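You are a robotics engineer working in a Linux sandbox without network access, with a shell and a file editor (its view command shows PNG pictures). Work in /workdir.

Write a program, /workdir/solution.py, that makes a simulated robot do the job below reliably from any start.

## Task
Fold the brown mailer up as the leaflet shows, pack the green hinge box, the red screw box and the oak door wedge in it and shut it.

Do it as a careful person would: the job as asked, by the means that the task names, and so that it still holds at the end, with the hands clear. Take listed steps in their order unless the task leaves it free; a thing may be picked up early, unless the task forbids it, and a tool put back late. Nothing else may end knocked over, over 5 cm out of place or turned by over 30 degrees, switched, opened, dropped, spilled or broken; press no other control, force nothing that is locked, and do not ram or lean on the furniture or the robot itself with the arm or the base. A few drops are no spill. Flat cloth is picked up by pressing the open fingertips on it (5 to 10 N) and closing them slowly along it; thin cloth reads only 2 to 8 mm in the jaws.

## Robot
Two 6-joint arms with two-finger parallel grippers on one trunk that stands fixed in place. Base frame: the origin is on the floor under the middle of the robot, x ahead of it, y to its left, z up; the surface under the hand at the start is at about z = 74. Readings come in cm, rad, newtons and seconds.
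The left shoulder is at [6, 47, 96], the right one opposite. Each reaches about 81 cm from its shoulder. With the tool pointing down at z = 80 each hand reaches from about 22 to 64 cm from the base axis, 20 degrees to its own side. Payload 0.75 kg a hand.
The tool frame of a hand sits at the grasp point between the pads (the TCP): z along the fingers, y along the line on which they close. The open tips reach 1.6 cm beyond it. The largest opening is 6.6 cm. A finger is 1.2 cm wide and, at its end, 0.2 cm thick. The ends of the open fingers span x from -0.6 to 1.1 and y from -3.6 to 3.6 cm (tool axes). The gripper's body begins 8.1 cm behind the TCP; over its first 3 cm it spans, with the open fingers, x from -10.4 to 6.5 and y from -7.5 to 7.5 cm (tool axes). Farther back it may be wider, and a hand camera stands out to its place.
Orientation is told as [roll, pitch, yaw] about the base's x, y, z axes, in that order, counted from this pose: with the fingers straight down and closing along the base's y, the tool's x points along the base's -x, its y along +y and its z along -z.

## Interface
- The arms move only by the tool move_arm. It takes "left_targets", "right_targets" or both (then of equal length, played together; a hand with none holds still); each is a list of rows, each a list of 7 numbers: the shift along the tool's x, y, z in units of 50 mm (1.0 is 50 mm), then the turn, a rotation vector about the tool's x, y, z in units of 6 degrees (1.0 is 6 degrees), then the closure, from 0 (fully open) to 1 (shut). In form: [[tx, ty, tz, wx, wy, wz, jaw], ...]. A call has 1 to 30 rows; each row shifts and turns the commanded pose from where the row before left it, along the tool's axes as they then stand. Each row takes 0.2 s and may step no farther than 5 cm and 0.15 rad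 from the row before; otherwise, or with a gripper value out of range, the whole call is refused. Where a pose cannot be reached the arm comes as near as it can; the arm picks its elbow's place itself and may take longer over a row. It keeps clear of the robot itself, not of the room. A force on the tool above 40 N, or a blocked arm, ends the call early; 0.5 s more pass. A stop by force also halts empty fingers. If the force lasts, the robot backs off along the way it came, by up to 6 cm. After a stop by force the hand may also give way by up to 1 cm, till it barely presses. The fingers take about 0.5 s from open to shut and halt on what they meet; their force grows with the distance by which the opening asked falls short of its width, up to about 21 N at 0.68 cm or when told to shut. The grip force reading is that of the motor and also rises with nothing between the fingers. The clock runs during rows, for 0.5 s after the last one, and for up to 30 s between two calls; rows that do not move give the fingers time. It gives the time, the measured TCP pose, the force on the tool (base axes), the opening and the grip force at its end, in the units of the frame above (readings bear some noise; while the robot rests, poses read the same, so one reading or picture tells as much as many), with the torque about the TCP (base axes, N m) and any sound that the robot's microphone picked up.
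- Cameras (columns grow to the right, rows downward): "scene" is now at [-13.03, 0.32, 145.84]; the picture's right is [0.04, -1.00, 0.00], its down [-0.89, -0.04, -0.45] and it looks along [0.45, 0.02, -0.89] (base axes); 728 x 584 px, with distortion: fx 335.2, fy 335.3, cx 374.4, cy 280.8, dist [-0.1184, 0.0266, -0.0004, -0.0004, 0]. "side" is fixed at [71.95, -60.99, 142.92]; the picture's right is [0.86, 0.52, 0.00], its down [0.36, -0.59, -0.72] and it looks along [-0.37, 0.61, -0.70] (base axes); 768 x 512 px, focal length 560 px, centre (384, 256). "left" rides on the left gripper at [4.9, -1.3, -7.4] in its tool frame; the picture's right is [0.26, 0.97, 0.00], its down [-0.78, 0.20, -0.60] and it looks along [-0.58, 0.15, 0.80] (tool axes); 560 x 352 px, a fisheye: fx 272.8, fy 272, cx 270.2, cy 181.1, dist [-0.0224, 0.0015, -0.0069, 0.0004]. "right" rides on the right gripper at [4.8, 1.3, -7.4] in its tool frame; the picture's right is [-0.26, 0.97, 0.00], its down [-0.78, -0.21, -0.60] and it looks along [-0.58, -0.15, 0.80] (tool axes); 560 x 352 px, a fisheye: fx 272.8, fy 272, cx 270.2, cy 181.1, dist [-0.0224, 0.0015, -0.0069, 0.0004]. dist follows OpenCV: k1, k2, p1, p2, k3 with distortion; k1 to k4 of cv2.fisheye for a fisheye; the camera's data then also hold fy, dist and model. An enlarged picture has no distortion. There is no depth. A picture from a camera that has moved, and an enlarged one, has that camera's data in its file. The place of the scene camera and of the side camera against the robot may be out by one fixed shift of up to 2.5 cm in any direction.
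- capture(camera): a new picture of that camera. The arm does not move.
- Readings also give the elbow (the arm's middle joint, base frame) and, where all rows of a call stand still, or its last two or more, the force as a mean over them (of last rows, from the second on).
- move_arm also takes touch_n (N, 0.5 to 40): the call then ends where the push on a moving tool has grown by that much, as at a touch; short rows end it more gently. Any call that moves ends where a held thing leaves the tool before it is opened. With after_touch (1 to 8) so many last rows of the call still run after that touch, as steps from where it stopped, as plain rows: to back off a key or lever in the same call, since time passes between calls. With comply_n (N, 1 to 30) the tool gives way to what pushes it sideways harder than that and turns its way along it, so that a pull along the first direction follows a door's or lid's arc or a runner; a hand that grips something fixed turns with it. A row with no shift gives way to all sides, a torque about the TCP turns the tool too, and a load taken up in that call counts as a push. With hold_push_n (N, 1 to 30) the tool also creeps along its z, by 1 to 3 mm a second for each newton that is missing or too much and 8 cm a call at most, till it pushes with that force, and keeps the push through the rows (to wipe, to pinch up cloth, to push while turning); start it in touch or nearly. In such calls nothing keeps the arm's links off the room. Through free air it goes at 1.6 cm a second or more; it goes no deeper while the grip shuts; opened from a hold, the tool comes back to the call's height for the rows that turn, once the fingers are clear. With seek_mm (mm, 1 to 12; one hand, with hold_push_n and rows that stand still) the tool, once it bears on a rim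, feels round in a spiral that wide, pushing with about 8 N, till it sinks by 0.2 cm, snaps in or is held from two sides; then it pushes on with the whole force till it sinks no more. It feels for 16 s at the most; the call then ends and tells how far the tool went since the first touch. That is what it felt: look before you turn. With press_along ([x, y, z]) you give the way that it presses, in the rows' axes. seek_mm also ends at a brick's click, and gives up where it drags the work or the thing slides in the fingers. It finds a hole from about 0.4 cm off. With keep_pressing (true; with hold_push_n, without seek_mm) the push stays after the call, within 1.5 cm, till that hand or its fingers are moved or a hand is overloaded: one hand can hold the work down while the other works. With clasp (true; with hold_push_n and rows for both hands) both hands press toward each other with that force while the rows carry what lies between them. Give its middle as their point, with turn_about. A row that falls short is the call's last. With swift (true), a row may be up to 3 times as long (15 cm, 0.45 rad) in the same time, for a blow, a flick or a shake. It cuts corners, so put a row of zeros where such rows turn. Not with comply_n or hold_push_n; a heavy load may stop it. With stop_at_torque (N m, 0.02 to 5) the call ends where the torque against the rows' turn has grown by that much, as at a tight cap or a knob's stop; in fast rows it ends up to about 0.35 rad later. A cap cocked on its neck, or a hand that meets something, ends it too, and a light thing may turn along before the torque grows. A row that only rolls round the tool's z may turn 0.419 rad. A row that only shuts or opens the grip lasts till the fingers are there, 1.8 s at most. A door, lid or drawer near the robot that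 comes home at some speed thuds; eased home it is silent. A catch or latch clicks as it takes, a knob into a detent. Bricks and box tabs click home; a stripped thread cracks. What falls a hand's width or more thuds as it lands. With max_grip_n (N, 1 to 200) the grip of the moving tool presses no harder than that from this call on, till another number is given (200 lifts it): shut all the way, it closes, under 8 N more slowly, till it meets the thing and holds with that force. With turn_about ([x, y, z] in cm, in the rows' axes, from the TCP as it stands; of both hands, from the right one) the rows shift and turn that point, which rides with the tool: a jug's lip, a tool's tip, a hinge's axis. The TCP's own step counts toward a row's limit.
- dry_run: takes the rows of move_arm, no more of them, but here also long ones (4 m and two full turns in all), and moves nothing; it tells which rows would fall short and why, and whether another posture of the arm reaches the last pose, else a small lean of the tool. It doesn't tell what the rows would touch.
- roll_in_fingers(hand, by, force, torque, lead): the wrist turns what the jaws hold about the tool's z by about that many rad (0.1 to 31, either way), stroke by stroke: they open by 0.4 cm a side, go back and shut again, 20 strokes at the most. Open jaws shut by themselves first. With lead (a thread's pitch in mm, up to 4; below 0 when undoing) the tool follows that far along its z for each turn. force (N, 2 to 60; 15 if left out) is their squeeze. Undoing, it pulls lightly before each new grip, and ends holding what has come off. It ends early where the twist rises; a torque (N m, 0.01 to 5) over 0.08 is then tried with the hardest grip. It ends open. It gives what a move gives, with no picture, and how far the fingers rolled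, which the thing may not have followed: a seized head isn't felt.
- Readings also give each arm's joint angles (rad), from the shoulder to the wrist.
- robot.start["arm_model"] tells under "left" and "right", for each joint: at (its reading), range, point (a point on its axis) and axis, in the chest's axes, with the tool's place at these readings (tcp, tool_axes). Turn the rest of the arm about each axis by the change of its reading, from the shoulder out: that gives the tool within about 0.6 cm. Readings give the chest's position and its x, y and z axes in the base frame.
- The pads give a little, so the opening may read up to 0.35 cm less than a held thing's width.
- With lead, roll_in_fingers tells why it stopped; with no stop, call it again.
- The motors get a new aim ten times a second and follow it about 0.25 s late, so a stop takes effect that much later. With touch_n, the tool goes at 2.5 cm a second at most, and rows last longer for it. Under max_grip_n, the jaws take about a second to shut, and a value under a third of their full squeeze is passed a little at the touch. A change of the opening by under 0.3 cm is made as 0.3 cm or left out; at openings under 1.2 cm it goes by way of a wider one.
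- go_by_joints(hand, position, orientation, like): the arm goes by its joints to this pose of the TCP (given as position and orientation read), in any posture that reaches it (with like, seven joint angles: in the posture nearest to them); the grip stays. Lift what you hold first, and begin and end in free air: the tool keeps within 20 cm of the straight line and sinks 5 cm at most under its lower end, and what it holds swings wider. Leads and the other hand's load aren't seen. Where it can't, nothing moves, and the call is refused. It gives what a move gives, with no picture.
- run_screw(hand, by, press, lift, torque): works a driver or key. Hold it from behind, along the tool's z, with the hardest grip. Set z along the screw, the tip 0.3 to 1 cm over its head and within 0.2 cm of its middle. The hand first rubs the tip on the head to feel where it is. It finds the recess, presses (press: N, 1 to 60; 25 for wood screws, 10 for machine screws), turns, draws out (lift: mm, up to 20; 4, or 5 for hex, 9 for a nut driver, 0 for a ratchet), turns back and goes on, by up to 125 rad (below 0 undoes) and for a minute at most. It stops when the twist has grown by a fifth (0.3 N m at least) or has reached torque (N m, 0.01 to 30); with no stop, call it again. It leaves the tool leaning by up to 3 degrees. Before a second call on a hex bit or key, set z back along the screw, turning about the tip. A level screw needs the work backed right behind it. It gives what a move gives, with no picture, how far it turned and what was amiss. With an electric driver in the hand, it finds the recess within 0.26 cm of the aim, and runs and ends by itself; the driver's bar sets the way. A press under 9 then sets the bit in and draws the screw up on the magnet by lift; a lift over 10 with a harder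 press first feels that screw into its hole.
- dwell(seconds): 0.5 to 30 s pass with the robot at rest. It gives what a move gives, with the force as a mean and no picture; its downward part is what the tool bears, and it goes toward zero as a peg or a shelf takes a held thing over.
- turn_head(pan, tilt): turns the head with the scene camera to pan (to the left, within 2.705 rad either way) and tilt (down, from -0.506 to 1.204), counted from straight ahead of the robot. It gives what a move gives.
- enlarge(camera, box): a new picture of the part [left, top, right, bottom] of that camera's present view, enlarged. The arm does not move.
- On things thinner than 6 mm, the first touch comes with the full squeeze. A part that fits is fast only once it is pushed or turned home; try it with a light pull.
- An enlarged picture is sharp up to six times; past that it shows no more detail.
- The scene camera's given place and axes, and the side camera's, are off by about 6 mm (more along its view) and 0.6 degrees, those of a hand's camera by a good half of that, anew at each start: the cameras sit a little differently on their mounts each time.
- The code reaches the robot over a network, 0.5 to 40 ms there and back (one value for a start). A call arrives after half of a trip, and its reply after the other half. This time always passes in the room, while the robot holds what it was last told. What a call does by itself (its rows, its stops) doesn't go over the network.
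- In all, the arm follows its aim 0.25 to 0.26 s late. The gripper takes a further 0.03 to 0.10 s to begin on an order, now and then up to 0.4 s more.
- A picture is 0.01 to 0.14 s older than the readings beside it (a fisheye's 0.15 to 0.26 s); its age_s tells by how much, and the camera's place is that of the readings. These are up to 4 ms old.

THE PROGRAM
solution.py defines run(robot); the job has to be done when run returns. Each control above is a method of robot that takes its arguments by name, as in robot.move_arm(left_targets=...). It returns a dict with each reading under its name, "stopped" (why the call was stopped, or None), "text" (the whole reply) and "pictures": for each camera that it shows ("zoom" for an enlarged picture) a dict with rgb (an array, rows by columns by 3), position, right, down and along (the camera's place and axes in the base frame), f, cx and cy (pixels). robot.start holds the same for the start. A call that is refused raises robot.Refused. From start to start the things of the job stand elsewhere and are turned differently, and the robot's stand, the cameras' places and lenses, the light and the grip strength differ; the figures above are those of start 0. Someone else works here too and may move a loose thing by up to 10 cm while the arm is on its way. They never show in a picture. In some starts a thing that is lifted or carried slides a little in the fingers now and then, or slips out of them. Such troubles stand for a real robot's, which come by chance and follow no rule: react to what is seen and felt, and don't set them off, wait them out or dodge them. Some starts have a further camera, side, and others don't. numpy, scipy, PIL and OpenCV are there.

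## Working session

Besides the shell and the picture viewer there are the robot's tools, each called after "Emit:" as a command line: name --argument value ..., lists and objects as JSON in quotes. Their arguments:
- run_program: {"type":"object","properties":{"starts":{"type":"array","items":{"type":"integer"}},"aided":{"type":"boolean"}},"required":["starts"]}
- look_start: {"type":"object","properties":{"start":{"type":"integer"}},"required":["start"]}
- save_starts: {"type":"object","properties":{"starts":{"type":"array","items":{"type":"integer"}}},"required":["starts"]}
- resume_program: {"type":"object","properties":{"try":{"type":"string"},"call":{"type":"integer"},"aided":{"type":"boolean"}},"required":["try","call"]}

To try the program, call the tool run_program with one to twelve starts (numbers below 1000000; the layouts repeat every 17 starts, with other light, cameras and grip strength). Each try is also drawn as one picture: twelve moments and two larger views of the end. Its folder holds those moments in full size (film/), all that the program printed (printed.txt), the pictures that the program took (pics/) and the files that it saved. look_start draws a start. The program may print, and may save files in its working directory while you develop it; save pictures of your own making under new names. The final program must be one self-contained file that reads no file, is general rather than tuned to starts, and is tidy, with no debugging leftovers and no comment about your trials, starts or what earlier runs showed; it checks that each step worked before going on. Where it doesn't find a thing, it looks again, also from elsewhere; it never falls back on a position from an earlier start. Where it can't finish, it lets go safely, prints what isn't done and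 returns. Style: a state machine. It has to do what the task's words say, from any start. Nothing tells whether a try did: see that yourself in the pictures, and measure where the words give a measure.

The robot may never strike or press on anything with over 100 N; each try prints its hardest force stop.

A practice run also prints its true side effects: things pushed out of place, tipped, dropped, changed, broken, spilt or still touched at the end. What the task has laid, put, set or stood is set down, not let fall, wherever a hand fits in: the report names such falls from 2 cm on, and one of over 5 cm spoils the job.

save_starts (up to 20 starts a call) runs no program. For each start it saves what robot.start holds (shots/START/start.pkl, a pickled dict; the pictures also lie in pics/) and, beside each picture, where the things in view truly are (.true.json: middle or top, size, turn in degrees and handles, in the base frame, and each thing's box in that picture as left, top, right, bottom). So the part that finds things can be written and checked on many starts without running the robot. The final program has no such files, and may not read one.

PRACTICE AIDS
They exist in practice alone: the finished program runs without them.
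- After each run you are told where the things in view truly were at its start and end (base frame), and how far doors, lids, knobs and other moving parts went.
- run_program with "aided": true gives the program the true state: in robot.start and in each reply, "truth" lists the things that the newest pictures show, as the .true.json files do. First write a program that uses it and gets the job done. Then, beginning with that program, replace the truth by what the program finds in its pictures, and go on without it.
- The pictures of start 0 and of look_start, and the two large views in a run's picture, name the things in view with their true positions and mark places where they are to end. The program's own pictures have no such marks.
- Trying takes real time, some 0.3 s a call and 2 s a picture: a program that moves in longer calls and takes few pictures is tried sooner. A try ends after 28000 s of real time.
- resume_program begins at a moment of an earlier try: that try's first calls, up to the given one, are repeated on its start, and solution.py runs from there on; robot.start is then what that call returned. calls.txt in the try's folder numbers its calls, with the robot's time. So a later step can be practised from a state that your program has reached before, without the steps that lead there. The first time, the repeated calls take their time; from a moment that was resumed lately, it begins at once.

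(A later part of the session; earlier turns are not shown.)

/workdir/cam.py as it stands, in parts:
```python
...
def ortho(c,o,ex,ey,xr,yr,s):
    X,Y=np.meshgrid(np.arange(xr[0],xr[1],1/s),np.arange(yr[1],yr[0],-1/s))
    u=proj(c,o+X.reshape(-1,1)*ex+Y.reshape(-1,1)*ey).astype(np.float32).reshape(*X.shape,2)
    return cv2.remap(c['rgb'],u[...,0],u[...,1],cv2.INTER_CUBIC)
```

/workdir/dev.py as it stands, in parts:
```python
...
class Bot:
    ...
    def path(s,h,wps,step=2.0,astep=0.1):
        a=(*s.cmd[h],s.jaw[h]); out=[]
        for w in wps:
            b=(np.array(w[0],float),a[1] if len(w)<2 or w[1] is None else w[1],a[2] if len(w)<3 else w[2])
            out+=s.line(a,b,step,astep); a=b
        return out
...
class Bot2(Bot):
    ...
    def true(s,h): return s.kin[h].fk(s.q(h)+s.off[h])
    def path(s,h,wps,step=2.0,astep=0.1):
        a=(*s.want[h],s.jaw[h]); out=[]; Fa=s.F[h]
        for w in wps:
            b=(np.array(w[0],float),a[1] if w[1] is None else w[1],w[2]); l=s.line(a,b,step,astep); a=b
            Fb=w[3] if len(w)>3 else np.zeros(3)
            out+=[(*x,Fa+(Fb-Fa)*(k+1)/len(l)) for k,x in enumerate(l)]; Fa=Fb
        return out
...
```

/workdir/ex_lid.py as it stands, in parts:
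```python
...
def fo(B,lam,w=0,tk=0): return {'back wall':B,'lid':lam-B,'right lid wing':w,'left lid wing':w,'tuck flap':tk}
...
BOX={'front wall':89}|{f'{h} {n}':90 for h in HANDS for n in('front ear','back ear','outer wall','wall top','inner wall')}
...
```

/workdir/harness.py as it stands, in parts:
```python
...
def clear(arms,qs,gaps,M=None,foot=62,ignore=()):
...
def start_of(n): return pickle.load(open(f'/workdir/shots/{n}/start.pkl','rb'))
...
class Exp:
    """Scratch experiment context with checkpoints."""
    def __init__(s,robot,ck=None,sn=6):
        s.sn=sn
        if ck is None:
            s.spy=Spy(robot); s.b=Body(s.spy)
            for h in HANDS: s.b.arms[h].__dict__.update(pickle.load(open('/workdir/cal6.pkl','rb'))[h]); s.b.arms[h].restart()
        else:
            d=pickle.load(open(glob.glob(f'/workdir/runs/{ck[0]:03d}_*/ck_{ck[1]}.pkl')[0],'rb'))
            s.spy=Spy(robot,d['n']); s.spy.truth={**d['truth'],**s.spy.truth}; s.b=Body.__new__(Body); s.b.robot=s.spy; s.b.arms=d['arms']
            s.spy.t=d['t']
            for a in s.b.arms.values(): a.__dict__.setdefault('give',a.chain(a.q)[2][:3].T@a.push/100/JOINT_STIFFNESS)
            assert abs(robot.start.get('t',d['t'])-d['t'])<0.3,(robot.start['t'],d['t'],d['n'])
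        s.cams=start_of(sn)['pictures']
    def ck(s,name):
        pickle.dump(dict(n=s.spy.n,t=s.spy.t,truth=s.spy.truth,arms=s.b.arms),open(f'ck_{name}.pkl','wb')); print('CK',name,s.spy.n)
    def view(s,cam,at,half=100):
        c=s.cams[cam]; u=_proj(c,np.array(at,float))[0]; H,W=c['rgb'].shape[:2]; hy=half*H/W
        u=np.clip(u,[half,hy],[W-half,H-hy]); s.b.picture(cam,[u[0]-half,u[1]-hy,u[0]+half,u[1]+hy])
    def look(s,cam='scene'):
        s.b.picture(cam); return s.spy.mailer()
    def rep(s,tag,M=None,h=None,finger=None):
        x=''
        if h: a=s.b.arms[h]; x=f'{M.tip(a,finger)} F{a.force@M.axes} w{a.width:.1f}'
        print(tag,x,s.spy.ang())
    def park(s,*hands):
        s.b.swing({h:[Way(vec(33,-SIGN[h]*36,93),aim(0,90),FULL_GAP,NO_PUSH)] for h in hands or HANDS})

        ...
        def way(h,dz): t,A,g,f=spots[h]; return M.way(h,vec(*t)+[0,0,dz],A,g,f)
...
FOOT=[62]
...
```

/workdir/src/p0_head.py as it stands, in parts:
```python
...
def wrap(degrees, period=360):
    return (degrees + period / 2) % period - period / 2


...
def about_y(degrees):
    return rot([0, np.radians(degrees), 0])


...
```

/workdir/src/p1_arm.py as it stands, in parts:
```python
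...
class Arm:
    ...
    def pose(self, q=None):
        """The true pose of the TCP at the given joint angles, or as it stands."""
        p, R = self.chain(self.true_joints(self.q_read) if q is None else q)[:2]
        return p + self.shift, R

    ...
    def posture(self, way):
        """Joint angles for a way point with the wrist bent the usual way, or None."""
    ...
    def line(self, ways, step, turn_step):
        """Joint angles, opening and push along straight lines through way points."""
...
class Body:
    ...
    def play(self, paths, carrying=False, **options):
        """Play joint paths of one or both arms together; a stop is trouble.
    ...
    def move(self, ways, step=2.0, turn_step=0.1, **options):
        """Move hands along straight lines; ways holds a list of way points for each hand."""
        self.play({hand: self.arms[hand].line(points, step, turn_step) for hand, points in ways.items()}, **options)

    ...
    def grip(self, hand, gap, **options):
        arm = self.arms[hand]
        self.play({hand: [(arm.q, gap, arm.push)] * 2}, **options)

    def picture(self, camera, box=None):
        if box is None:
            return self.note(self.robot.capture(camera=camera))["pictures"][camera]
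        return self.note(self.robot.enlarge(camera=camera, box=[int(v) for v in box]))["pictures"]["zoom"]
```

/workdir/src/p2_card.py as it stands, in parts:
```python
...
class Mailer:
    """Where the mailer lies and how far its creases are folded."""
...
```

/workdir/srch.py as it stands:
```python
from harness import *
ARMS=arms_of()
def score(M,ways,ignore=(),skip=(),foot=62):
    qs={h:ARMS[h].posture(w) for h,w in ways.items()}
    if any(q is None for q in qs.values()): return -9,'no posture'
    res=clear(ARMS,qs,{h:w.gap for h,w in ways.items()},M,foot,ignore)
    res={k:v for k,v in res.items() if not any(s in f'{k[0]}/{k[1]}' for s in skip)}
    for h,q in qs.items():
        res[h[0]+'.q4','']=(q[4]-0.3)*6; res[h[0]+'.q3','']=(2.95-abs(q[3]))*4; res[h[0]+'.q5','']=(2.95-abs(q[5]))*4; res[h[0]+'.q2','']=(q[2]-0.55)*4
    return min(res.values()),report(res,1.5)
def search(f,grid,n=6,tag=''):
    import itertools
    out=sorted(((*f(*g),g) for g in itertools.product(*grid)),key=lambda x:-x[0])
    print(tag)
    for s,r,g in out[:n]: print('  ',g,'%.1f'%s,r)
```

```bash
cd /workdir; cat cam.py fit0.py an7.py; ls shots/6 shots/6/pics; python3 - <<'E'
import json,glob
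for f in sorted(glob.glob('/workdir/shots/6/pics/*scene*.true.json')):
    d=json.load(open(f))
    for t in (d if isinstance(d,list) else d.get('things',d)):
        print(t)
E
```

```text
import numpy as np, cv2
def proj(c,P):
    Rm=np.array([c['right'],c['down'],c['along']]); Q=(np.atleast_2d(P)-c['position'])@Rm.T
    z=np.maximum(Q[:,2],1e-3); x,y=Q[:,0]/z,Q[:,1]/z
    d=c.get('dist'); 
    if d is not None and c.get('model')=='fisheye':
        r=np.hypot(Q[:,0],Q[:,1])+1e-9; t=np.arctan2(r,Q[:,2]); t2=t*t
        td=t*(1+t2*(d[0]+t2*(d[1]+t2*(d[2]+t2*d[3])))); x,y=Q[:,0]*td/r,Q[:,1]*td/r
    elif d is not None:
        r2=x*x+y*y; k=1+r2*(d[0]+r2*(d[1]+r2*d[4]))
        x,y=x*k+2*d[2]*x*y+d[3]*(r2+2*x*x),y*k+d[2]*(r2+2*y*y)+2*d[3]*x*y
    return np.c_[c['f']*x+c['cx'],c.get('fy',c['f'])*y+c['cy']]
def ortho(c,o,ex,ey,xr,yr,s):
    X,Y=np.meshgrid(np.arange(xr[0],xr[1],1/s),np.arange(yr[1],yr[0],-1/s))
    u=proj(c,o+X.reshape(-1,1)*ex+Y.reshape(-1,1)*ey).astype(np.float32).reshape(*X.shape,2)
    return cv2.remap(c['rgb'],u[...,0],u[...,1],cv2.INTER_CUBIC)
from dev import *; from cam import *
from scipy.ndimage import map_coordinates as mc
from scipy.optimize import least_squares
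HALF=[(0,-10.85),(0.45,-10.93),(0.85,-11.25),(1.05,-11.9),(9.23,-11.9),(9.23,-11.68),(11.85,-11.47),(14.26,-10.1),(14.26,-6.25),(14.0,-5.95),None,(14.3,-5.75),(15.75,-5.75),(15.75,-5.38),(22.4,-5.1),(22.4,-3.98),(22.65,-3.85),(22.65,-2.0),(22.4,-1.87),
(22.4,1.87),(22.65,2.0),(22.65,3.85),(22.4,3.98),(22.4,5.1),(15.75,5.38),(15.75,5.75),(14.3,5.75),None,(14.0,5.95),(14.26,6.25),(14.26,10.1),(11.85,11.47),(9.23,11.68),None,(9.6,12.25),(11,13.15),(12.3,14.6),(13.6,16.5),(13.6,20.1),(8.43,22.1),(8.43,22.75),(7.9,22.75),(7.9,26.4),(7.65,27.4),(6.9,28.15),(5.9,28.45),(0,28.45)]
def samples(step=0.35):
    P=[];N=[];S=[]
    for i,(a,b) in enumerate(zip(HALF[:-1],HALF[1:])):
        if a is None or b is None: continue
        a=np.array(a);b=np.array(b);L=np.linalg.norm(b-a)
        if L<0.8: continue
        t=(b-a)/L
        for s in np.linspace(0.25,L-0.25,max(1,int(L/step))):
            for sg in (1,-1): P.append([sg*(a+t*s)[0],(a+t*s)[1],0.3]);N.append([sg*t[1],-t[0],0]);S.append((i,s/L))
    return np.array(P),np.array(N),np.array(S)
def moved(c,x):
    R=rv(x[3:6]); return {**c,'position':c['position']+x[:3],'right':R@c['right'],'down':R@c['down'],'along':R@c['along']}
def feat(c):
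    im=cv2.GaussianBlur(c['rgb'].astype(np.float32),(0,0),0.7)
    return im[...,0]-im[...,2]-0.15*im[...,1], im.mean(2)
def edges(c,F,P,N,rng):
    u=proj(c,P); n=proj(c,P+0.05*N)-u; t=proj(c,P+0.05*np.cross(N,[0,0,1]))-u
    t/=np.linalg.norm(t,axis=1)[:,None]; m=np.c_[t[:,1],-t[:,0]]; m*=np.sign((m*n).sum(1))[:,None]
    s=np.arange(-rng-2,rng+2.01,0.5); q=u[:,None]+m[:,None]*s[None,:,None]
    f=mc(F[0],[q[...,1],q[...,0]],order=1,cval=np.nan); v=mc(F[1],[q[...,1],q[...,0]],order=1,cval=np.nan)
    g=f[:,:-4]-f[:,4:]; g=np.nan_to_num(g,nan=-99); k=np.clip(g.argmax(1),1,g.shape[1]-2); i=np.arange(len(k))
    d=s[2:-2][k]+0.5*np.clip(0.5*(g[i,k-1]-g[i,k+1])/np.minimum(g[i,k-1]-2*g[i,k]+g[i,k+1],-1e-6),-1,1)
    out=v[i,np.minimum(k+2+12,len(s)-1)]
    ok=(g[i,k]>8)&(np.maximum(out,v[:,-1])>110)&~np.isnan(f).any(1)&((P-c['position'])@c['along']>0)
    return u+m*d[:,None],m,ok
def fitcam(c,P,N,x=None,rs=(30,20,12,8,5,3,3),prior=0.3):
    F=feat(c); x=np.zeros(6) if x is None else x
    for rng in rs:
        e,m,ok=edges(moved(c,x),F,P,N,rng)
        f=lambda x: np.r_[((proj(moved(c,x),P[ok])-e[ok])*m[ok]).sum(1),x*[1,1,1,20,20,20]*prior]
        x=least_squares(f,x,loss='cauchy',f_scale=max(0.6,rng/5)).x
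    r=f(x)[:-6]; return x,r,ok,e
if __name__=='__main__':
    np.set_printoptions(precision=2,suppress=True,linewidth=200)
    P,N,S=samples(); M=MF([50.9,-0.6],88); Pw=P@M.R.T+M.o; Nw=N@M.R.T
    shots,g=pickle.load(open('runs/005_start1/shots.pkl','rb'))
    c=shots[1]; x,r,ok,e=fitcam(c,Pw,Nw); print(x[:3],np.degrees(x[3:]),np.median(np.abs(r)),ok.mean())
    c2=moved(c,x); u,m,ok=edges(c2,feat(c),Pw,Nw,5); p0=proj(c2,Pw); sc=((proj(c2,Pw+Nw*0.1)-p0)*m).sum(1)*10; d=((u-p0)*m).sum(1)/sc
    for i in np.unique(S[:,0]).astype(int):
        k=ok&(S[:,0]==i)
        if k.sum()>1: print(HALF[i],HALF[i+1],np.round(np.polyval(np.polyfit(S[k,1],d[k],1),[0,1]) if len(set(S[k,1]))>2 else np.mean(d[k]),2))
from harness import *
from scipy.optimize import least_squares
out=pickle.load(open('cal18.pkl','rb')); arms=arms_of()
def grav(a,q):
    p,R,Jm,P=a.chain(q); A=Jm[3:].T
    pts=[(1,(P[1]+P[2])/2+0.2*(P[2]-P[1]),0.8),(2,(P[2]+P[3])/2,0.4),(3,(P[3]+P[4])/2,0.35),(4,(P[4]+P[5])/2,0.12),(5,p+R@[-1.5,0,-10],0.6)]
    return np.array([sum(A[i]@np.cross(c-P[i],[0,0,-9.81*m])/100 for l,c,m in pts if l>=i) for i in range(6)])
for d in out:
    a=arms[d['h']]; d['g']=grav(a,d['q2']); d['fk']=a.pose(d['q2'])
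    qc=a.solve(Way(*d['cmd'],0,0),d['q2']); d['lag']=(qc-d['q2'])
def run(h,use,verbose=False):
    D=[d for d in out if d['h']==h]; a=arms[h]
    def f(z,show=False):
        off,mt,mr,fl,bl,base,gain,lagc,bp=z[:6],z[6:9],z[9:12],z[12:18],z[18:24],z[24:27],z[27:33],z[33:39],z[39:42]
        res=[];T=[]
        for d in D:
            q=d['q2']; p,R=d['fk']; g=d['g']
            p2,R2=a.pose(q+np.radians(off+fl*g+bl*np.tanh(g/0.05)+gain*(q-[0.8,0.5,1.6,0,0.9,0])+lagc*np.tanh(d['lag']/0.003)))
            pr,Rr=d['pose']; c=d['pic']; lc=Rr.T@(c['position']-pr); Rt=R2@R.T@Rr; pt=pr+(p2-p)+base
            if d['kind']=='touch':
                zs=[(pt+Rt@vec(x,y,1.6))[2] for x in(-0.5,0.5) for y in(-0.15,0.15)]; T.append(min(zs)-74.3); continue
            pc=pt+Rt@(lc+mt); dR=Rt@rot(np.radians(mr))@Rr.T
            c2=d['c2']; o=d['M'].origin; Z=about_z(bp[2]); pm=Z@(c2['position']-o)+o+[bp[0],bp[1],0]
            A=lambda c:np.array([c['right'],c['down'],c['along']]).T
            er=unrot(dR@A(c)@(Z@A(c2)).T)
            # error at the fingertip
            e=np.r_[pc-pm+np.cross(er,pt+Rt@vec(0,0,1.6)-pc),np.degrees(er)]
            if show: print(e,d['lag']*1000)
            res+=list(e*[15,15,15,5,5,5])
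        w=lambda k,s:[1/s if k in use else 1e3]
        pri=np.r_[[1/2.5]*6,[1/0.2]*3,[1/0.35]*3,w('f',1)*6,w('b',0.5)*6,w('t',0.3)*3,w('g',0.7)*3,[1e3]*3,w('l',0.3)*6,[1/0.07,1/0.07,1/0.4]]
        return np.r_[res,np.array(T)*12,z*pri]
    z=least_squares(f,np.zeros(42),x_scale='jac').x; r=f(z,verbose)[:-42]; e=r[:-6].reshape(-1,6)/[15,15,15,5,5,5]
    print(h,repr(use),'rms',np.sqrt((e**2).mean(0)),'touch',r[-6:]/12,'blank',z[39:])
    for k,s in (('',slice(0,6)),('',slice(6,12)),('f',slice(12,18)),('b',slice(18,24)),('t',slice(24,27)),('g',slice(27,33)),('l',slice(33,39))):
        if k in use: print('     ',k,z[s])
    return z
cal={}
for h in HANDS:
    z=run(h,'tg'); cal[h]=dict(offset=np.radians(z[:6]),gain=np.radians(z[27:33]),shift=z[24:27])
pickle.dump(cal,open('cal6.pkl','wb'))
shots/6:
pics
start.pkl

shots/6/pics:
000_left.json
000_left.png
000_left.true.json
000_right.json
000_right.png
000_right.true.json
000_scene.json
000_scene.png
000_scene.true.json
000_side.json
000_side.png
000_side.true.json
{'name': 'brown mailer', 'centre': [32.4, -5.9, 74.1], 'size': [19.1, 11.3, 0.3], 'yaw': -98.0, 'tilt': 0, 'foot_top_z': [74.0, 74.3], 'box': [337, 273, 418, 315]}
{'name': 'green hinge box', 'centre': [24.9, 40.8, 74.9], 'size': [8.2, 4.2, 1.8], 'yaw': -17.0, 'tilt': 0, 'foot_top_z': [74.0, 75.8], 'box': [164, 320, 198, 353]}
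{'name': 'brown mailer inside', 'top': [32.8, -5.9, 74.3], 'size': [14.7, 8.6], 'yaw': -98.0}
{'name': 'red screw box', 'centre': [28.6, -34.8, 74.9], 'size': [5.8, 3.6, 1.8], 'yaw': -167.0, 'tilt': 0, 'foot_top_z': [74.0, 75.8], 'box': [484, 281, 510, 308]}
{'name': 'oak door wedge', 'centre': [42.0, -30.8, 74.9], 'size': [8.6, 3.0, 1.9], 'yaw': 155.0, 'tilt': 0, 'foot_top_z': [74.0, 75.9], 'box': [459, 241, 476, 268]}
{'name': 'brown mailer right back ear', 'centre': [39.4, -18.7, 74.1], 'handles': [[38.7, -20.6, 74.1]], 'moves': 'turns', 'axis': [-0.99, 0.13, 0.0], 'pivot': [39.9, -16.2, 74.1], 'now': 0.0, 'shut_open': [90.0, 0.0], 'box': [414, 256, 436, 275]}
{'name': 'brown mailer right lid wing', 'centre': [48.3, -18.9, 74.1], 'handles': [[49.1, -21.3, 74.1]], 'moves': 'turns', 'axis': [-0.99, 0.13, 0.0], 'pivot': [48.4, -16.6, 74.1], 'now': 0.0, 'shut_open': [90.0, 0.0], 'box': [410, 226, 430, 255]}
{'name': 'brown mailer right wall top', 'centre': [30.2, -22.0, 74.1], 'moves': 'turns', 'axis': [-0.99, 0.13, 0.0], 'pivot': [30.2, -21.6, 74.1], 'now': 0.0, 'shut_open': [90.0, 0.0], 'box': [442, 277, 447, 315]}
{'name': 'brown mailer left outer wall', 'centre': [34.1, 6.7, 74.1], 'moves': 'turns', 'axis': [0.99, -0.13, 0.0], 'pivot': [33.7, 3.6, 74.1], 'now': -0.0, 'shut_open': [90.0, 0.0], 'box': [310, 272, 341, 315]}
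{'name': 'brown mailer right inner wall', 'centre': [29.7, -25.4, 74.1], 'handles': [[29.4, -27.7, 74.1]], 'moves': 'turns', 'axis': [-0.99, 0.13, 0.0], 'pivot': [30.2, -22.3, 74.1], 'now': 0.0, 'shut_open': [90.0, 0.0], 'box': [444, 277, 474, 315]}
{'name': 'brown mailer left wall top', 'centre': [34.6, 10.2, 74.1], 'moves': 'turns', 'axis': [0.99, -0.13, 0.0], 'pivot': [34.5, 9.9, 74.1], 'now': 0.0, 'shut_open': [90.0, 0.0], 'box': [307, 274, 316, 312]}
{'name': 'brown mailer right outer wall', 'centre': [30.7, -18.5, 74.1], 'moves': 'turns', 'axis': [-0.99, 0.13, 0.0], 'pivot': [31.1, -15.4, 74.1], 'now': -0.0, 'shut_open': [90.0, 0.0], 'box': [417, 275, 446, 316]}
{'name': 'brown mailer left inner wall', 'centre': [35.0, 13.6, 74.1], 'handles': [[35.3, 15.9, 74.1]], 'moves': 'turns', 'axis': [0.99, -0.13, 0.0], 'pivot': [34.6, 10.5, 74.1], 'now': 0.0, 'shut_open': [90.0, 0.0], 'box': [282, 274, 313, 312]}
{'name': 'brown mailer left back ear', 'centre': [42.6, 4.6, 74.1], 'handles': [[42.4, 6.6, 74.1]], 'moves': 'turns', 'axis': [0.99, -0.13, 0.0], 'pivot': [42.4, 2.1, 74.1], 'now': 0.0, 'shut_open': [90.0, 0.0], 'box': [321, 255, 344, 273]}
{'name': 'brown mailer left front ear', 'centre': [25.4, 6.9, 74.1], 'handles': [[26.0, 8.8, 74.1]], 'moves': 'turns', 'axis': [0.99, -0.13, 0.0], 'pivot': [24.8, 4.5, 74.1], 'now': -0.0, 'shut_open': [90.0, 0.0], 'box': [314, 313, 338, 338]}
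{'name': 'brown mailer back wall', 'centre': [41.1, -7.1, 74.1], 'moves': 'turns', 'axis': [-0.13, -0.99, 0.0], 'pivot': [38.0, -6.6, 74.1], 'now': -0.0, 'shut_open': [90.0, 0.0], 'box': [342, 254, 415, 275]}
```

View /workdir/start0/pics/000_scene.png

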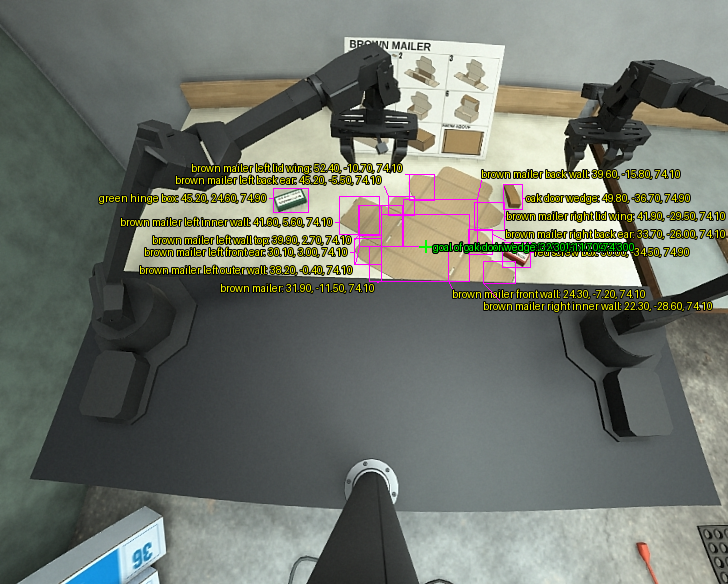

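```bash
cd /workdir
cat > t4.py <<'E'
from ex_lid import *
from srch import score
for lam in (82,90,95):
  M=Mailer(40,1,-90,BOX|fo(90,lam))
  for h in HANDS:
    for X,w,tilt in ((4.7,4.2,-11),(-4.7,4.2,11),(5.2,3,-11),(-5.2,3,11),(0,3.6,0)):
      for p in (100,106):
        A=about_y(tilt)@aim(-90,p)
        print(lam,h,X,p,score(M,{h:M.way(h,(X,0.4,1.0),A,w+0.8)},skip=('table',))[1], ARMS[h].posture(M.way(h,(X,0.4,1.0),A,w+0.8)))
    break
E
python3 t4.py
python3 - <<'E'
import json,glob
for n in range(17):
    seen={}
    for f in sorted(glob.glob(f'/workdir/shots/{n}/pics/*.true.json')):
        d=json.load(open(f))
        for t in (d if isinstance(d,list) else d.get('things',d)): seen[t['name']]=t
    print(n,[(k,t.get('size'),t.get('foot_top_z')) for k,t in seen.items() if not k.startswith('brown mailer ')] if n<2 else [(k[:5],t.get('size'),t.get('foot_top_z')[0]) for k,t in seen.items() if not k.startswith('brown mailer ')])
E
```

```text
0 [('brown mailer', [19.1, 11.3, 0.3], [74.0, 74.3]), ('green hinge box', [8.2, 4.2, 1.8], [74.0, 75.8]), ('red screw box', [5.8, 3.6, 1.8], [74.0, 75.8]), ('oak door wedge', [8.6, 3.0, 1.9], [74.0, 75.9])]
1 [('brown mailer', [19.1, 11.3, 0.3], [74.0, 74.3]), ('green hinge box', [8.2, 4.2, 1.8], [74.0, 75.8]), ('red screw box', [5.8, 3.6, 1.8], [74.0, 75.8]), ('oak door wedge', [8.6, 3.0, 1.9], [74.0, 75.9])]
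2 [('brown', [19.1, 11.3, 0.3], 74.0), ('green', [8.2, 4.2, 1.8], 74.0), ('red s', [5.8, 3.6, 1.8], 74.0), ('oak d', [8.6, 3.0, 1.9], 74.0)]
3 [('brown', [19.1, 11.3, 0.3], 74.0), ('green', [8.2, 4.2, 1.8], 74.0), ('red s', [5.8, 3.6, 1.8], 74.0), ('oak d', [8.6, 3.0, 1.9], 74.0)]
4 [('brown', [19.1, 11.3, 0.3], 74.0), ('green', [8.2, 4.2, 1.8], 74.0), ('red s', [5.8, 3.6, 1.8], 74.0), ('oak d', [8.6, 3.0, 1.9], 74.0)]
5 [('brown', [19.1, 11.3, 0.3], 74.0), ('green', [8.2, 4.2, 1.8], 74.0), ('red s', [5.8, 3.6, 1.8], 74.0), ('oak d', [8.6, 3.0, 1.9], 74.0)]
6 [('brown', [19.1, 11.3, 0.3], 74.0), ('green', [8.2, 4.2, 1.8], 74.0), ('red s', [5.8, 3.6, 1.8], 74.0), ('oak d', [8.6, 3.0, 1.9], 74.0)]
7 [('brown', [19.1, 11.3, 0.3], 74.0), ('green', [8.2, 4.2, 1.8], 74.0), ('red s', [5.8, 3.6, 1.8], 74.0), ('oak d', [8.6, 3.0, 1.9], 74.0)]
8 [('brown', [19.1, 11.3, 0.3], 74.0), ('green', [8.2, 4.2, 1.8], 74.0), ('red s', [5.8, 3.6, 1.8], 74.0), ('oak d', [8.6, 3.0, 1.9], 74.0)]
9 [('brown', [19.1, 11.3, 0.3], 74.0), ('green', [8.2, 4.2, 1.8], 74.0), ('red s', [5.8, 3.6, 1.8], 74.0), ('oak d', [8.6, 3.0, 1.9], 74.0)]
10 [('brown', [19.1, 11.3, 0.3], 74.0), ('green', [8.2, 4.2, 1.8], 74.0), ('red s', [5.8, 3.6, 1.8], 74.0), ('oak d', [8.6, 3.0, 1.9], 74.0)]
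11 [('brown', [19.1, 11.3, 0.3], 74.0), ('green', [8.2, 4.2, 1.8], 74.0), ('red s', [5.8, 3.6, 1.8], 74.0), ('oak d', [8.6, 3.0, 1.9], 74.0)]
12 [('brown', [19.1, 11.3, 0.3], 74.0), ('green', [8.2, 4.2, 1.8], 74.0), ('red s', [5.8, 3.6, 1.8], 74.0), ('oak d', [8.6, 3.0, 1.9], 74.0)]
13 [('brown', [19.1, 11.3, 0.3], 74.0), ('green', [8.2, 4.2, 1.8], 74.0), ('red s', [5.8, 3.6, 1.8], 74.0), ('oak d', [8.6, 3.0, 1.9], 74.0)]
14 [('brown', [19.1, 11.3, 0.3], 74.0), ('green', [8.2, 4.2, 1.8], 74.0), ('red s', [5.8, 3.6, 1.8], 74.0), ('oak d', [8.6, 3.0, 1.9], 74.0)]
15 [('brown', [19.1, 11.3, 0.3], 74.0), ('green', [8.2, 4.2, 1.8], 74.0), ('red s', [5.8, 3.6, 1.8], 74.0), ('oak d', [8.6, 3.0, 1.9], 74.0)]
16 [('brown', [19.1, 11.3, 0.3], 74.0), ('green', [8.2, 4.2, 1.8], 74.0), ('red s', [5.8, 3.6, 1.8], 74.0), ('oak d', [8.6, 3.0, 1.9], 74.0)]Traceback (most recent call last):
  File "/workdir/t4.py", line 9, in <module>
    print(lam,h,X,p,score(M,{h:M.way(h,(X,0.4,1.0),A,w+0.8)},skip=('table',))[1], ARMS[h].posture(M.way(h,(X,0.4,1.0),A,w+0.8)))
                                                                                  ^^^^
NameError: name 'ARMS' is not defined
```

```bash
cd /workdir; sed -i 's/from srch import score/from srch import score,ARMS/' t4.py; python3 t4.py
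cat > t5.py <<'E'
from harness import *
from cam import ortho
import cv2
ims=[]
for n in range(17):
    c=start_of(n)['pictures']['scene']
    im=ortho(c,vec(0,0,74),vec(0,-1,0),vec(1,0,0),(-80,80),(10,100),3)
    for y in (-60,-40,0,40,60): cv2.line(im,(int((80-y)*3),0),(int((80-y)*3),8),(255,0,0),1)
    for x in (20,40,60,80): cv2.line(im,(0,int((100-x)*3)),(8,int((100-x)*3)),(255,0,0),1)
    cv2.putText(im,str(n),(15,25),0,0.8,(255,255,0),2); ims.append(im)
ims.append(ims[0]*0)
cv2.imwrite('v/a.png',np.vstack([np.hstack(ims[i:i+3]) for i in range(0,18,3)])[...,::-1])
E
python3 t5.py
```

```text
82 left 4.7 100 l.finger/lI=0.2 l.finger/lT=0.2 l.finger/lFE=0.7 l.finger/lO=0.9 l.cube/lid=1.0 l.finger/lBE=1.1 [ 0.98  0.94  1.08 -0.27  1.19 -2.07]
82 left 4.7 106 l.finger/lI=0.1 l.finger/lT=0.3 l.finger/lFE=0.5 l.finger/lO=0.8 l.finger/lBE=1.2 [ 1.01  0.9   1.17 -0.38  1.1  -1.98]
82 left -4.7 100 l.finger/rI=0.2 l.finger/rT=0.2 l.finger/rFE=0.7 l.finger/rO=0.9 l.cube/lid=1.0 l.finger/rBE=1.1 [ 0.99  0.98  0.99 -0.05  0.91 -2.11]
82 left -4.7 106 l.finger/rI=0.1 l.finger/rT=0.3 l.finger/rFE=0.5 l.finger/rO=0.8 l.finger/rBE=1.2 [ 1.02  0.95  1.08 -0.2   0.81 -1.98]
82 left 5.2 100 l.finger/lI=0.3 l.finger/lT=0.3 l.finger/lFE=0.8 l.finger/lO=1.0 l.cube/lid=1.0 l.finger/lBE=1.2 [ 0.97  0.92  1.11 -0.27  1.18 -2.07]
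82 left 5.2 106 l.finger/lI=0.2 l.finger/lT=0.3 l.finger/lFE=0.6 l.finger/lO=0.9 l.finger/lBE=1.2 [ 1.    0.89  1.2  -0.38  1.09 -1.98]
82 left -5.2 100 l.finger/rI=0.3 l.finger/rT=0.3 l.finger/rFE=0.8 l.cube/lid=1.0 l.finger/rO=1.0 l.finger/rBE=1.2 [ 0.99  1.    0.96 -0.05  0.93 -2.1 ]
82 left -5.2 106 l.finger/rI=0.2 l.finger/rT=0.3 l.finger/rFE=0.6 l.finger/rO=0.9 l.finger/rBE=1.2 [ 1.03  0.97  1.05 -0.19  0.83 -1.98]
82 left 0 100 l.cube/lid=1.1 [ 0.98  0.95  1.04 -0.17  1.06 -2.08]
82 left 0 106  [ 1.02  0.92  1.13 -0.29  0.96 -1.97]
90 left 4.7 100 l.finger/lI=0.2 l.finger/lT=0.2 l.cube/lid=0.5 l.finger/lFE=0.7 l.finger/lO=0.9 l.finger/lBE=1.1 [ 0.98  0.94  1.08 -0.27  1.19 -2.07]
90 left 4.7 106 l.finger/lI=0.1 l.finger/lT=0.3 l.finger/lFE=0.5 l.finger/lO=0.8 l.finger/lBE=1.2 [ 1.01  0.9   1.17 -0.38  1.1  -1.98]
90 left -4.7 100 l.finger/rI=0.2 l.finger/rT=0.2 l.cube/lid=0.5 l.finger/rFE=0.7 l.finger/rO=0.9 l.finger/rBE=1.1 [ 0.99  0.98  0.99 -0.05  0.91 -2.11]
90 left -4.7 106 l.finger/rI=0.1 l.finger/rT=0.3 l.finger/rFE=0.5 l.finger/rO=0.8 l.finger/rBE=1.2 [ 1.02  0.95  1.08 -0.2   0.81 -1.98]
90 left 5.2 100 l.finger/lI=0.3 l.finger/lT=0.3 l.cube/lid=0.5 l.finger/lFE=0.8 l.finger/lO=1.0 l.finger/lBE=1.2 [ 0.97  0.92  1.11 -0.27  1.18 -2.07]
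90 left 5.2 106 l.finger/lI=0.2 l.finger/lT=0.3 l.finger/lFE=0.6 l.finger/lO=0.9 l.finger/lBE=1.2 [ 1.    0.89  1.2  -0.38  1.09 -1.98]
90 left -5.2 100 l.finger/rI=0.3 l.finger/rT=0.3 l.cube/lid=0.5 l.finger/rFE=0.8 l.finger/rO=1.0 l.finger/rBE=1.2 [ 0.99  1.    0.96 -0.05  0.93 -2.1 ]
90 left -5.2 106 l.finger/rI=0.2 l.finger/rT=0.3 l.finger/rFE=0.6 l.finger/rO=0.9 l.finger/rBE=1.2 [ 1.03  0.97  1.05 -0.19  0.83 -1.98]
90 left 0 100 l.cube/lid=0.5 [ 0.98  0.95  1.04 -0.17  1.06 -2.08]
90 left 0 106  [ 1.02  0.92  1.13 -0.29  0.96 -1.97]
95 left 4.7 100 l.cube/lid=0.2 l.finger/lI=0.2 l.finger/lT=0.2 l.finger/lFE=0.7 l.finger/lO=0.9 l.finger/lBE=1.1 [ 0.98  0.94  1.08 -0.27  1.19 -2.07]
95 left 4.7 106 l.finger/lI=0.1 l.finger/lT=0.3 l.finger/lFE=0.5 l.finger/lO=0.8 l.cube/lid=1.1 l.finger/lBE=1.2 [ 1.01  0.9   1.17 -0.38  1.1  -1.98]
95 left -4.7 100 l.finger/rI=0.2 l.finger/rT=0.2 l.cube/lid=0.2 l.finger/rFE=0.7 l.finger/rO=0.9 l.finger/rBE=1.1 [ 0.99  0.98  0.99 -0.05  0.91 -2.11]
95 left -4.7 106 l.finger/rI=0.1 l.finger/rT=0.3 l.finger/rFE=0.5 l.finger/rO=0.8 l.finger/rBE=1.2 l.cube/lid=1.2 [ 1.02  0.95  1.08 -0.2   0.81 -1.98]
95 left 5.2 100 l.cube/lid=0.2 l.finger/lI=0.3 l.finger/lT=0.3 l.finger/lFE=0.8 l.finger/lO=1.0 l.finger/lBE=1.2 [ 0.97  0.92  1.11 -0.27  1.18 -2.07]
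95 left 5.2 106 l.finger/lI=0.2 l.finger/lT=0.3 l.finger/lFE=0.6 l.finger/lO=0.9 l.cube/lid=1.1 l.finger/lBE=1.2 [ 1.    0.89  1.2  -0.38  1.09 -1.98]
95 left -5.2 100 l.cube/lid=0.2 l.finger/rI=0.3 l.finger/rT=0.3 l.finger/rFE=0.8 l.finger/rO=1.0 l.finger/rBE=1.2 [ 0.99  1.    0.96 -0.05  0.93 -2.1 ]
95 left -5.2 106 l.finger/rI=0.2 l.finger/rT=0.3 l.finger/rFE=0.6 l.finger/rO=0.9 l.cube/lid=1.2 l.finger/rBE=1.2 [ 1.03  0.97  1.05 -0.19  0.83 -1.98]
95 left 0 100 l.cube/lid=0.2 [ 0.98  0.95  1.04 -0.17  1.06 -2.08]
95 left 0 106 l.cube/lid=1.2 [ 1.02  0.92  1.13 -0.29  0.96 -1.97]
```

View /workdir/v/a.png

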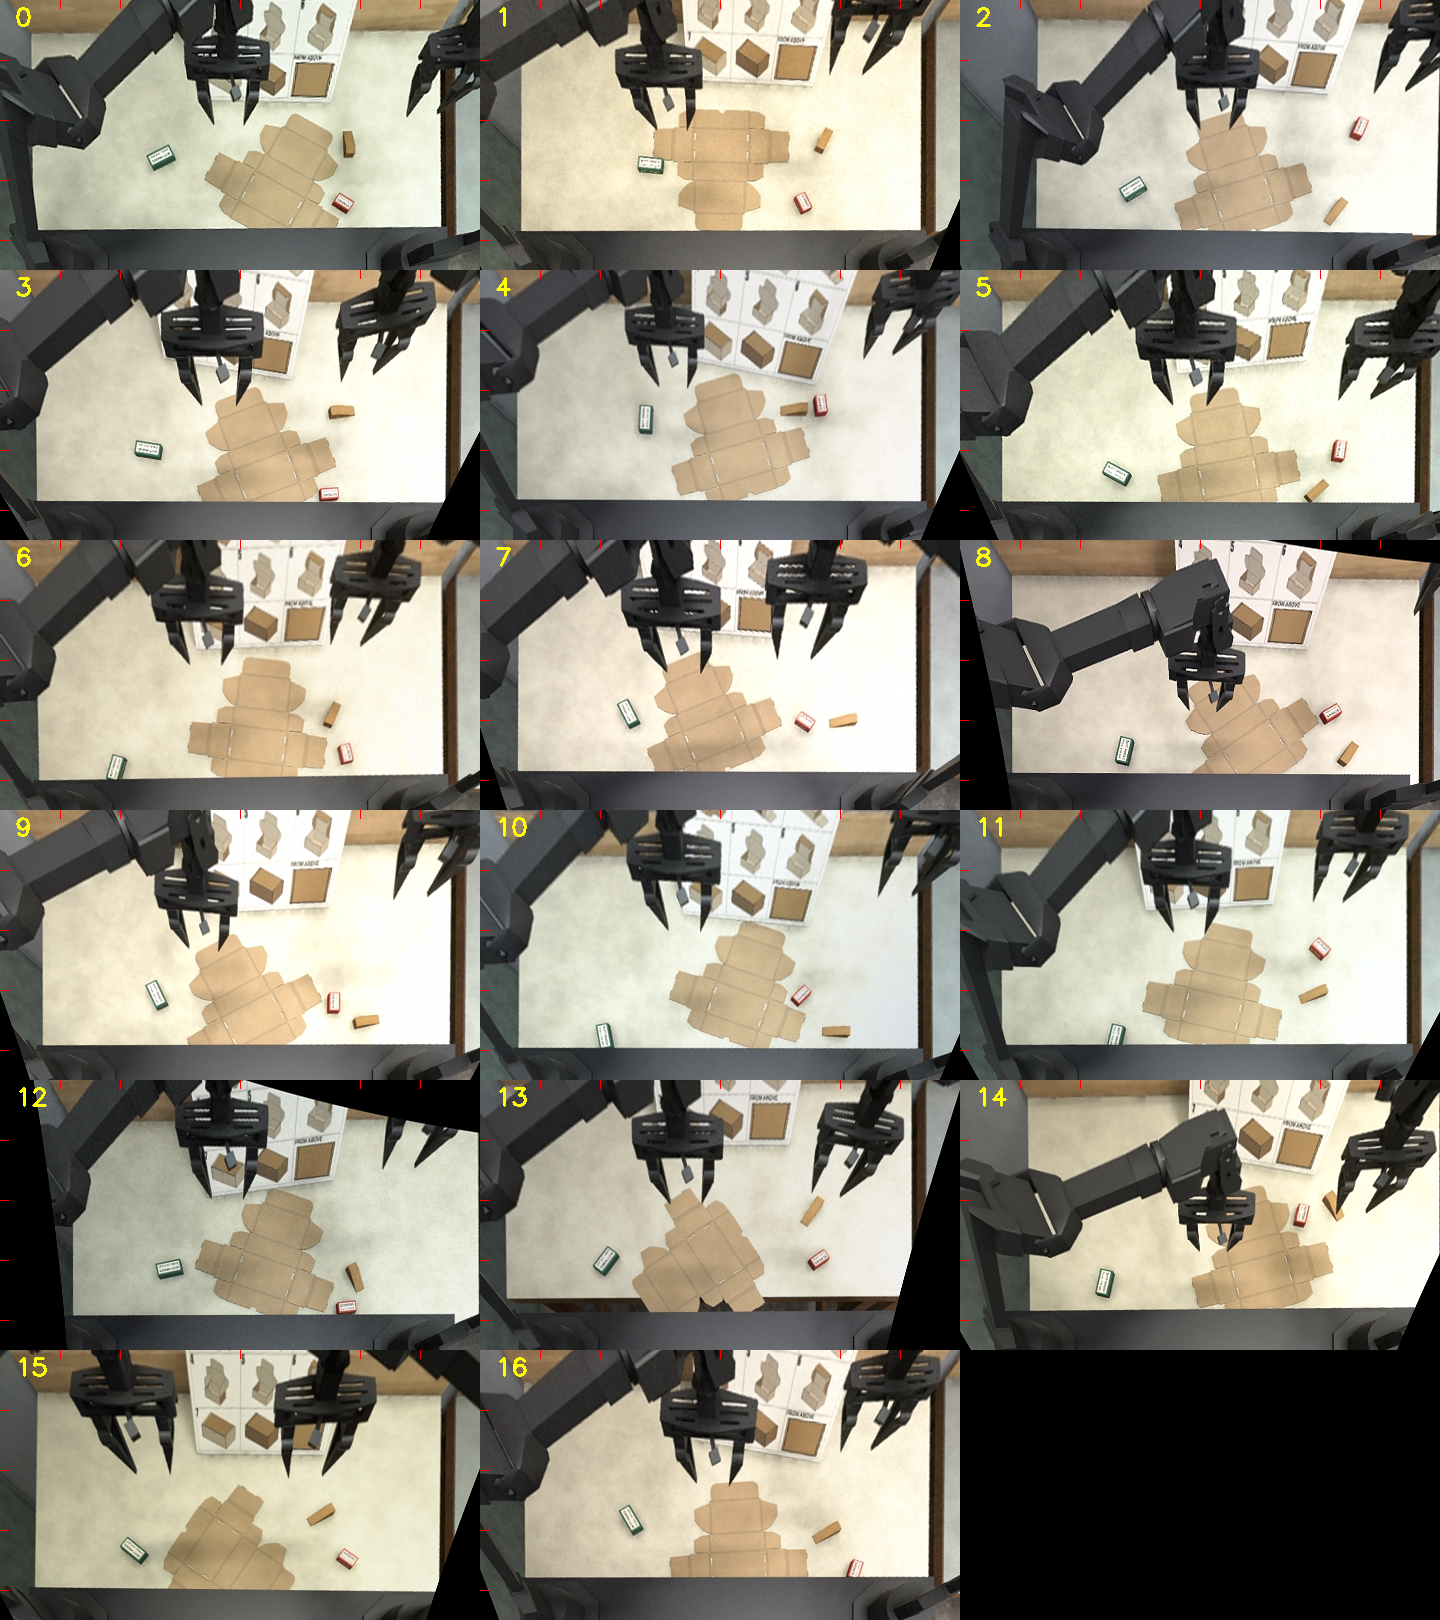

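```bash
cd /workdir; cat > solution.py <<'E'
import sys; sys.path.insert(0,'/workdir')
from ex_side import *
from ex_lid import *
def run(robot):
    e=Exp(robot,(49,'pressed')); b=e.b; L,R=LEFT,RIGHT; FOOT[0]=66
    e.park(); e.look('side'); M=e.look(); e.rep('start')
    for name,h,X,tilt in (('green hinge box',L,4.5,-12),('oak door wedge',R,5.0,-12),('red screw box',R,0.55,0)):
        t=e.spy.truth[name]; w=t['size'][1]; print(t); a=b.arms[h]
        opts=[]
        for yaw in (t['yaw'],t['yaw']+180):
            A=aim(yaw,106); W=Way(vec(*t['centre'][:2],74.45)-A[:,2]*TIP+A[:,2]*[0.45,0.45,0],A,6.59,NO_PUSH); q=a.posture(W)
            if q is not None: opts.append((min(score_ for score_ in [min(clear(b.arms,{h:q},{h:6.59},None,66).values())])<0.5,abs(q[5]-SIGN[h]*1.0),W)); print(yaw,q)
        W=min(opts,key=lambda o:o[:2])[2]
        e.go({h:W._replace(p=W.p+[0,0,6])}); b.picture(h)
        b.move({h:[W]},step=1.2); b.grip(h,0); print('width',a.width,a.pose()[0]-W.p)
        b.move({h:[W._replace(p=W.p+[0,0,5],gap=0)]},carrying=True); print('width',a.width); b.picture(h)
        M=e.look(); A=about_y(tilt)@aim(-90,106); z=0.3+0.45+w/2*sin(abs(tilt))
        def P(dz,g=0,dx=0): return M.way(h,vec(X+dx,0.4+0.13,z)+dz*vec(sin(tilt),0,cos(tilt)),A,g)
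        e.go({h:P(9)}); b.picture(h); print('width',a.width)
        b.move({h:[P(1),P(0.1)]},step=1.2,carrying=True); e.look('side'); e.rep('down',M,h); print(e.spy.truth[name])
        g=a.width+0.7
        b.play({h:[(a.q,g,NO_PUSH)]*4}); e.look(); e.rep('open',M,h); print(e.spy.truth[name])
        b.move({h:[P(9,g)]},step=1.5); e.park(h); M=e.look(); e.rep('out'); t=e.spy.truth[name]; print((t['centre']-M.origin)@M.axes,wrap(t['yaw']-M.yaw,180),t['tilt'])
    e.view('scene',M.origin+[0,0,4],70); e.view('side',M.origin+[0,0,4],110); e.ck('packed')
E
```

```text
(no output)
```

Emit:
resume_program --try "049_start6" --call 308 --aided true

```text
start 6: the program ran to its end; ended at 550 s after 59 calls; force stops 0; side effects: none; picture: runs/060_start6/film.png
truly, at the start (base frame, cm): brown mailer middle [32.4, -5.9, 74.1], turned -98.0 degrees; green hinge box middle [24.9, 40.8, 74.9], turned -17.0 degrees; brown mailer inside top [32.8, -5.9, 74.3], turned -98.0 degrees; red screw box middle [28.6, -34.8, 74.9], turned -167.0 degrees; oak door wedge middle [42.0, -30.8, 74.9], turned 155.0 degrees; brown mailer right back ear middle [39.4, -18.7, 74.1], turned to 0.0 degrees (shut 90.0, open 0.0); brown mailer right lid wing middle [48.3, -18.9, 74.1], turned to 0.0 degrees (shut 90.0, open 0.0); brown mailer right wall top middle [30.2, -22.0, 74.1], turned to 0.0 degrees (shut 90.0, open 0.0); brown mailer left outer wall middle [34.1, 6.7, 74.1], turned to -0.0 degrees (shut 90.0, open 0.0); brown mailer right inner wall middle [29.7, -25.4, 74.1], turned to 0.0 degrees (shut 90.0, open 0.0); brown mailer left wall top middle [34.6, 10.2, 74.1], turned to 0.0 degrees (shut 90.0, open 0.0); brown mailer right outer wall middle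 [30.7, -18.5, 74.1], turned to -0.0 degrees (shut 90.0, open 0.0); brown mailer left inner wall middle [35.0, 13.6, 74.1], turned to 0.0 degrees (shut 90.0, open 0.0); brown mailer left back ear middle [42.6, 4.6, 74.1], turned to 0.0 degrees (shut 90.0, open 0.0); brown mailer left front ear middle [25.4, 6.9, 74.1], turned to -0.0 degrees (shut 90.0, open 0.0); brown mailer back wall middle [41.1, -7.1, 74.1], turned to -0.0 degrees (shut 90.0, open 0.0)
truly, at the end (base frame, cm): brown mailer middle [40.3, 1.4, 74.1], turned -90.0 degrees; green hinge box middle [39.7, 5.9, 75.2], turned -180.0 degrees; brown mailer inside top [40.7, 1.4, 74.3], turned -90.0 degrees; red screw box middle [41.1, 0.2, 75.2], turned -1.0 degrees; oak door wedge middle [40.9, -4.1, 75.2], turned 0.0 degrees; brown mailer left lid wing middle [45.3, 12.1, 86.0], turned to 14.2 degrees (shut 90.0, open 0.0); brown mailer left wall top middle [40.2, 10.6, 80.5], turned to 87.6 degrees (shut 90.0, open 0.0); brown mailer left front ear middle [37.1, 10.6, 77.2], turned to 89.5 degrees (shut 90.0, open 0.0); brown mailer right lid wing middle [45.9, -9.4, 86.0], turned to 0.1 degrees (shut 90.0, open 0.0); brown mailer left outer wall middle [40.2, 11.0, 77.3], turned to 89.6 degrees (shut 90.0, open 0.0); brown mailer left inner wall middle [40.2, 10.3, 77.4], turned to 91.7 degrees (shut 90.0, open 0.0); brown mailer right wall top middle [40.3, -7.9, 80.4], turned to 92.2 degrees (shut 90.0, open 0.0); brown mailer left back ear middle [43.4, 10.6, 77.2], turned to 89.5 degrees (shut 90.0, open 0.0); brown mailer right outer wall middle [40.3, -8.2, 77.3], turned to 89.6 degrees (shut 90.0, open 0.0); brown mailer right inner wall middle [40.3, -7.5, 77.3], turned to 87.1 degrees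 (shut 90.0, open 0.0); brown mailer right back ear middle [43.5, -7.9, 77.2], turned to 89.5 degrees (shut 90.0, open 0.0)
truly, parts that move: brown mailer right back ear turns from 90 (shut) to 0 (open) degrees: 0 at the start, 0 to 89.5 on the way, 89.5 at the end; brown mailer right lid wing turns from 90 (shut) to 0 (open) degrees: 0 at the start, 0 to 0.1 on the way, 0.1 at the end; brown mailer right wall top turns from 90 (shut) to 0 (open) degrees: 0 at the start, 0 to 92.2 on the way, 92.2 at the end; brown mailer left outer wall turns from 90 (shut) to 0 (open) degrees: -0 at the start, -0 to 89.6 on the way, 89.6 at the end; brown mailer right inner wall turns from 90 (shut) to 0 (open) degrees: 0 at the start, 0 to 87.1 on the way, 87.1 at the end; brown mailer left wall top turns from 90 (shut) to 0 (open) degrees: 0 at the start, 0 to 87.6 on the way, 87.6 at the end; brown mailer right outer wall turns from 90 (shut) to 0 (open) degrees: -0 at the start, -0 to 89.6 on the way, 89.6 at the end; brown mailer left inner wall turns from 90 (shut) to 0 (open) degrees: 0 at the start, 0 to 91.7 on the way, 91.7 at the end
'centre': [24.9, 40.8, 74.9], 'size': [8.2, 4.2, 1.8], 'yaw': -17.0, 'tilt': 0, 'foot_top_z': [74.0, 75.8]}
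-17.0 [0.3  0.3  2.47 0.   0.65 0.  ]
width 4.15 [-0.41 -0.32 -0.1 ]
width 4.15
width 4.15
down [4.38 0.45 1.19] F[ 0.7 -0.   5.3] w4.2 B=89 F=89 lI=92 lT=88 lW=14 rI=87 rT~92 |[40.2, 1.4, 74.1] -90 t0
{'name': 'green hinge box', 'centre': [39.7, 5.8, 75.7], 'size': [8.2, 4.2, 1.8], 'yaw': -180.0, 'tilt': 12, 'foot_top_z': [74.3, 77.1]}
open [4.34 0.56 1.16] F[0.7 0.3 1.1] w4.8 B=89 F=89 lI=92 lT=88 lW=14 rI=87 rT~92 |[40.3, 1.4, 74.1] -90 t0
{'name': 'green hinge box', 'centre': [39.7, 5.9, 75.2], 'size': [8.2, 4.2, 1.8], 'yaw': -180.0, 'tilt': 0, 'foot_top_z': [74.3, 76.1]}
out  B~89 F~89 lI=92 lT=88 lW=14 rI=87 rT=92 |[40.3, 1.4, 74.1] -90 t0
[-4.5  -0.59  1.2 ] 89.9005290600017 0
{'name': 'oak door wedge', 'centre': [42.0, -30.8, 74.9], 'size': [8.6, 3.0, 1.9], 'yaw': 155.0, 'tilt': 0, 'foot_top_z': [74.0, 75.9]}
155.0 [ 0.55  0.49  2.04 -0.5   0.51 -1.73]
335.0 [0.33 0.65 1.7  0.23 1.   0.62]
width 2.9 [ 0.2   0.39 -0.08]
width 2.9
width 2.9
down [4.84 0.83 1.07] F[-1.1  0.6  0.9] w2.9 B=89 F=89 lI=92 lT~88 lW~14 rI=87 rT=92 |[40.3, 1.4, 74.1] -90 t0
{'name': 'oak door wedge', 'centre': [40.9, -3.5, 75.6], 'size': [8.6, 3.0, 1.9], 'yaw': -1.0, 'tilt': 12, 'foot_top_z': [74.4, 76.9]}
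open [4.98 0.87 0.85] F[ 1.8 -1.7  1.7] w3.6 B=89 F=89 lI=92 lT~88 lW~14 rI=87 rT=92 |[40.3, 1.4, 74.1] -90 t0
{'name': 'oak door wedge', 'centre': [40.9, -3.7, 75.2], 'size': [8.6, 3.0, 1.9], 'yaw': 0.0, 'tilt': 0, 'foot_top_z': [74.3, 76.2]}
out  B~89 F~89 lI=92 lT=88 lW=14 rI=87 rT=92 |[40.3, 1.4, 74.1] -90 t0
[5.1  0.59 1.2 ] -89.0994709399983 0
{'name': 'red screw box', 'centre': [28.6, -34.8, 74.9], 'size': [5.8, 3.6, 1.8], 'yaw': -167.0, 'tilt': 0, 'foot_top_z': [74.0, 75.8]}
13.0 [0.45 0.41 2.22 0.09 0.79 0.15]
width 3.51 [ 0.15  0.27 -0.02]
width 3.51
width 3.51
down [1.02 0.99 0.82] F[ 8.39 -4.92  7.3 ] w3.5 B=89 F=89 lI=92 lT=88 lW~14 rI=87 rT=92 |[40.3, 1.4, 74.1] -90 t0
{'name': 'red screw box', 'centre': [41.0, 0.2, 75.3], 'size': [5.8, 3.6, 1.8], 'yaw': -1.0, 'tilt': 2, 'foot_top_z': [74.3, 76.3]}
open [0.99 1.13 0.58] F[ 0.7 -0.4  2.1] w4.2 B=89 F=89 lI=92 lT=88 lW~14 rI=87 rT=92 |[40.3, 1.4, 74.1] -90 t0
{'name': 'red screw box', 'centre': [41.1, 0.2, 75.2], 'size': [5.8, 3.6, 1.8], 'yaw': -1.0, 'tilt': 0, 'foot_top_z': [74.3, 76.1]}
out  B~89 F~89 lI=92 lT=88 lW=14 rI=87 rT=92 |[40.3, 1.4, 74.1] -90 t0
[1.2 0.8 1.2] 88.9005290600017 0
CK packed 367
```

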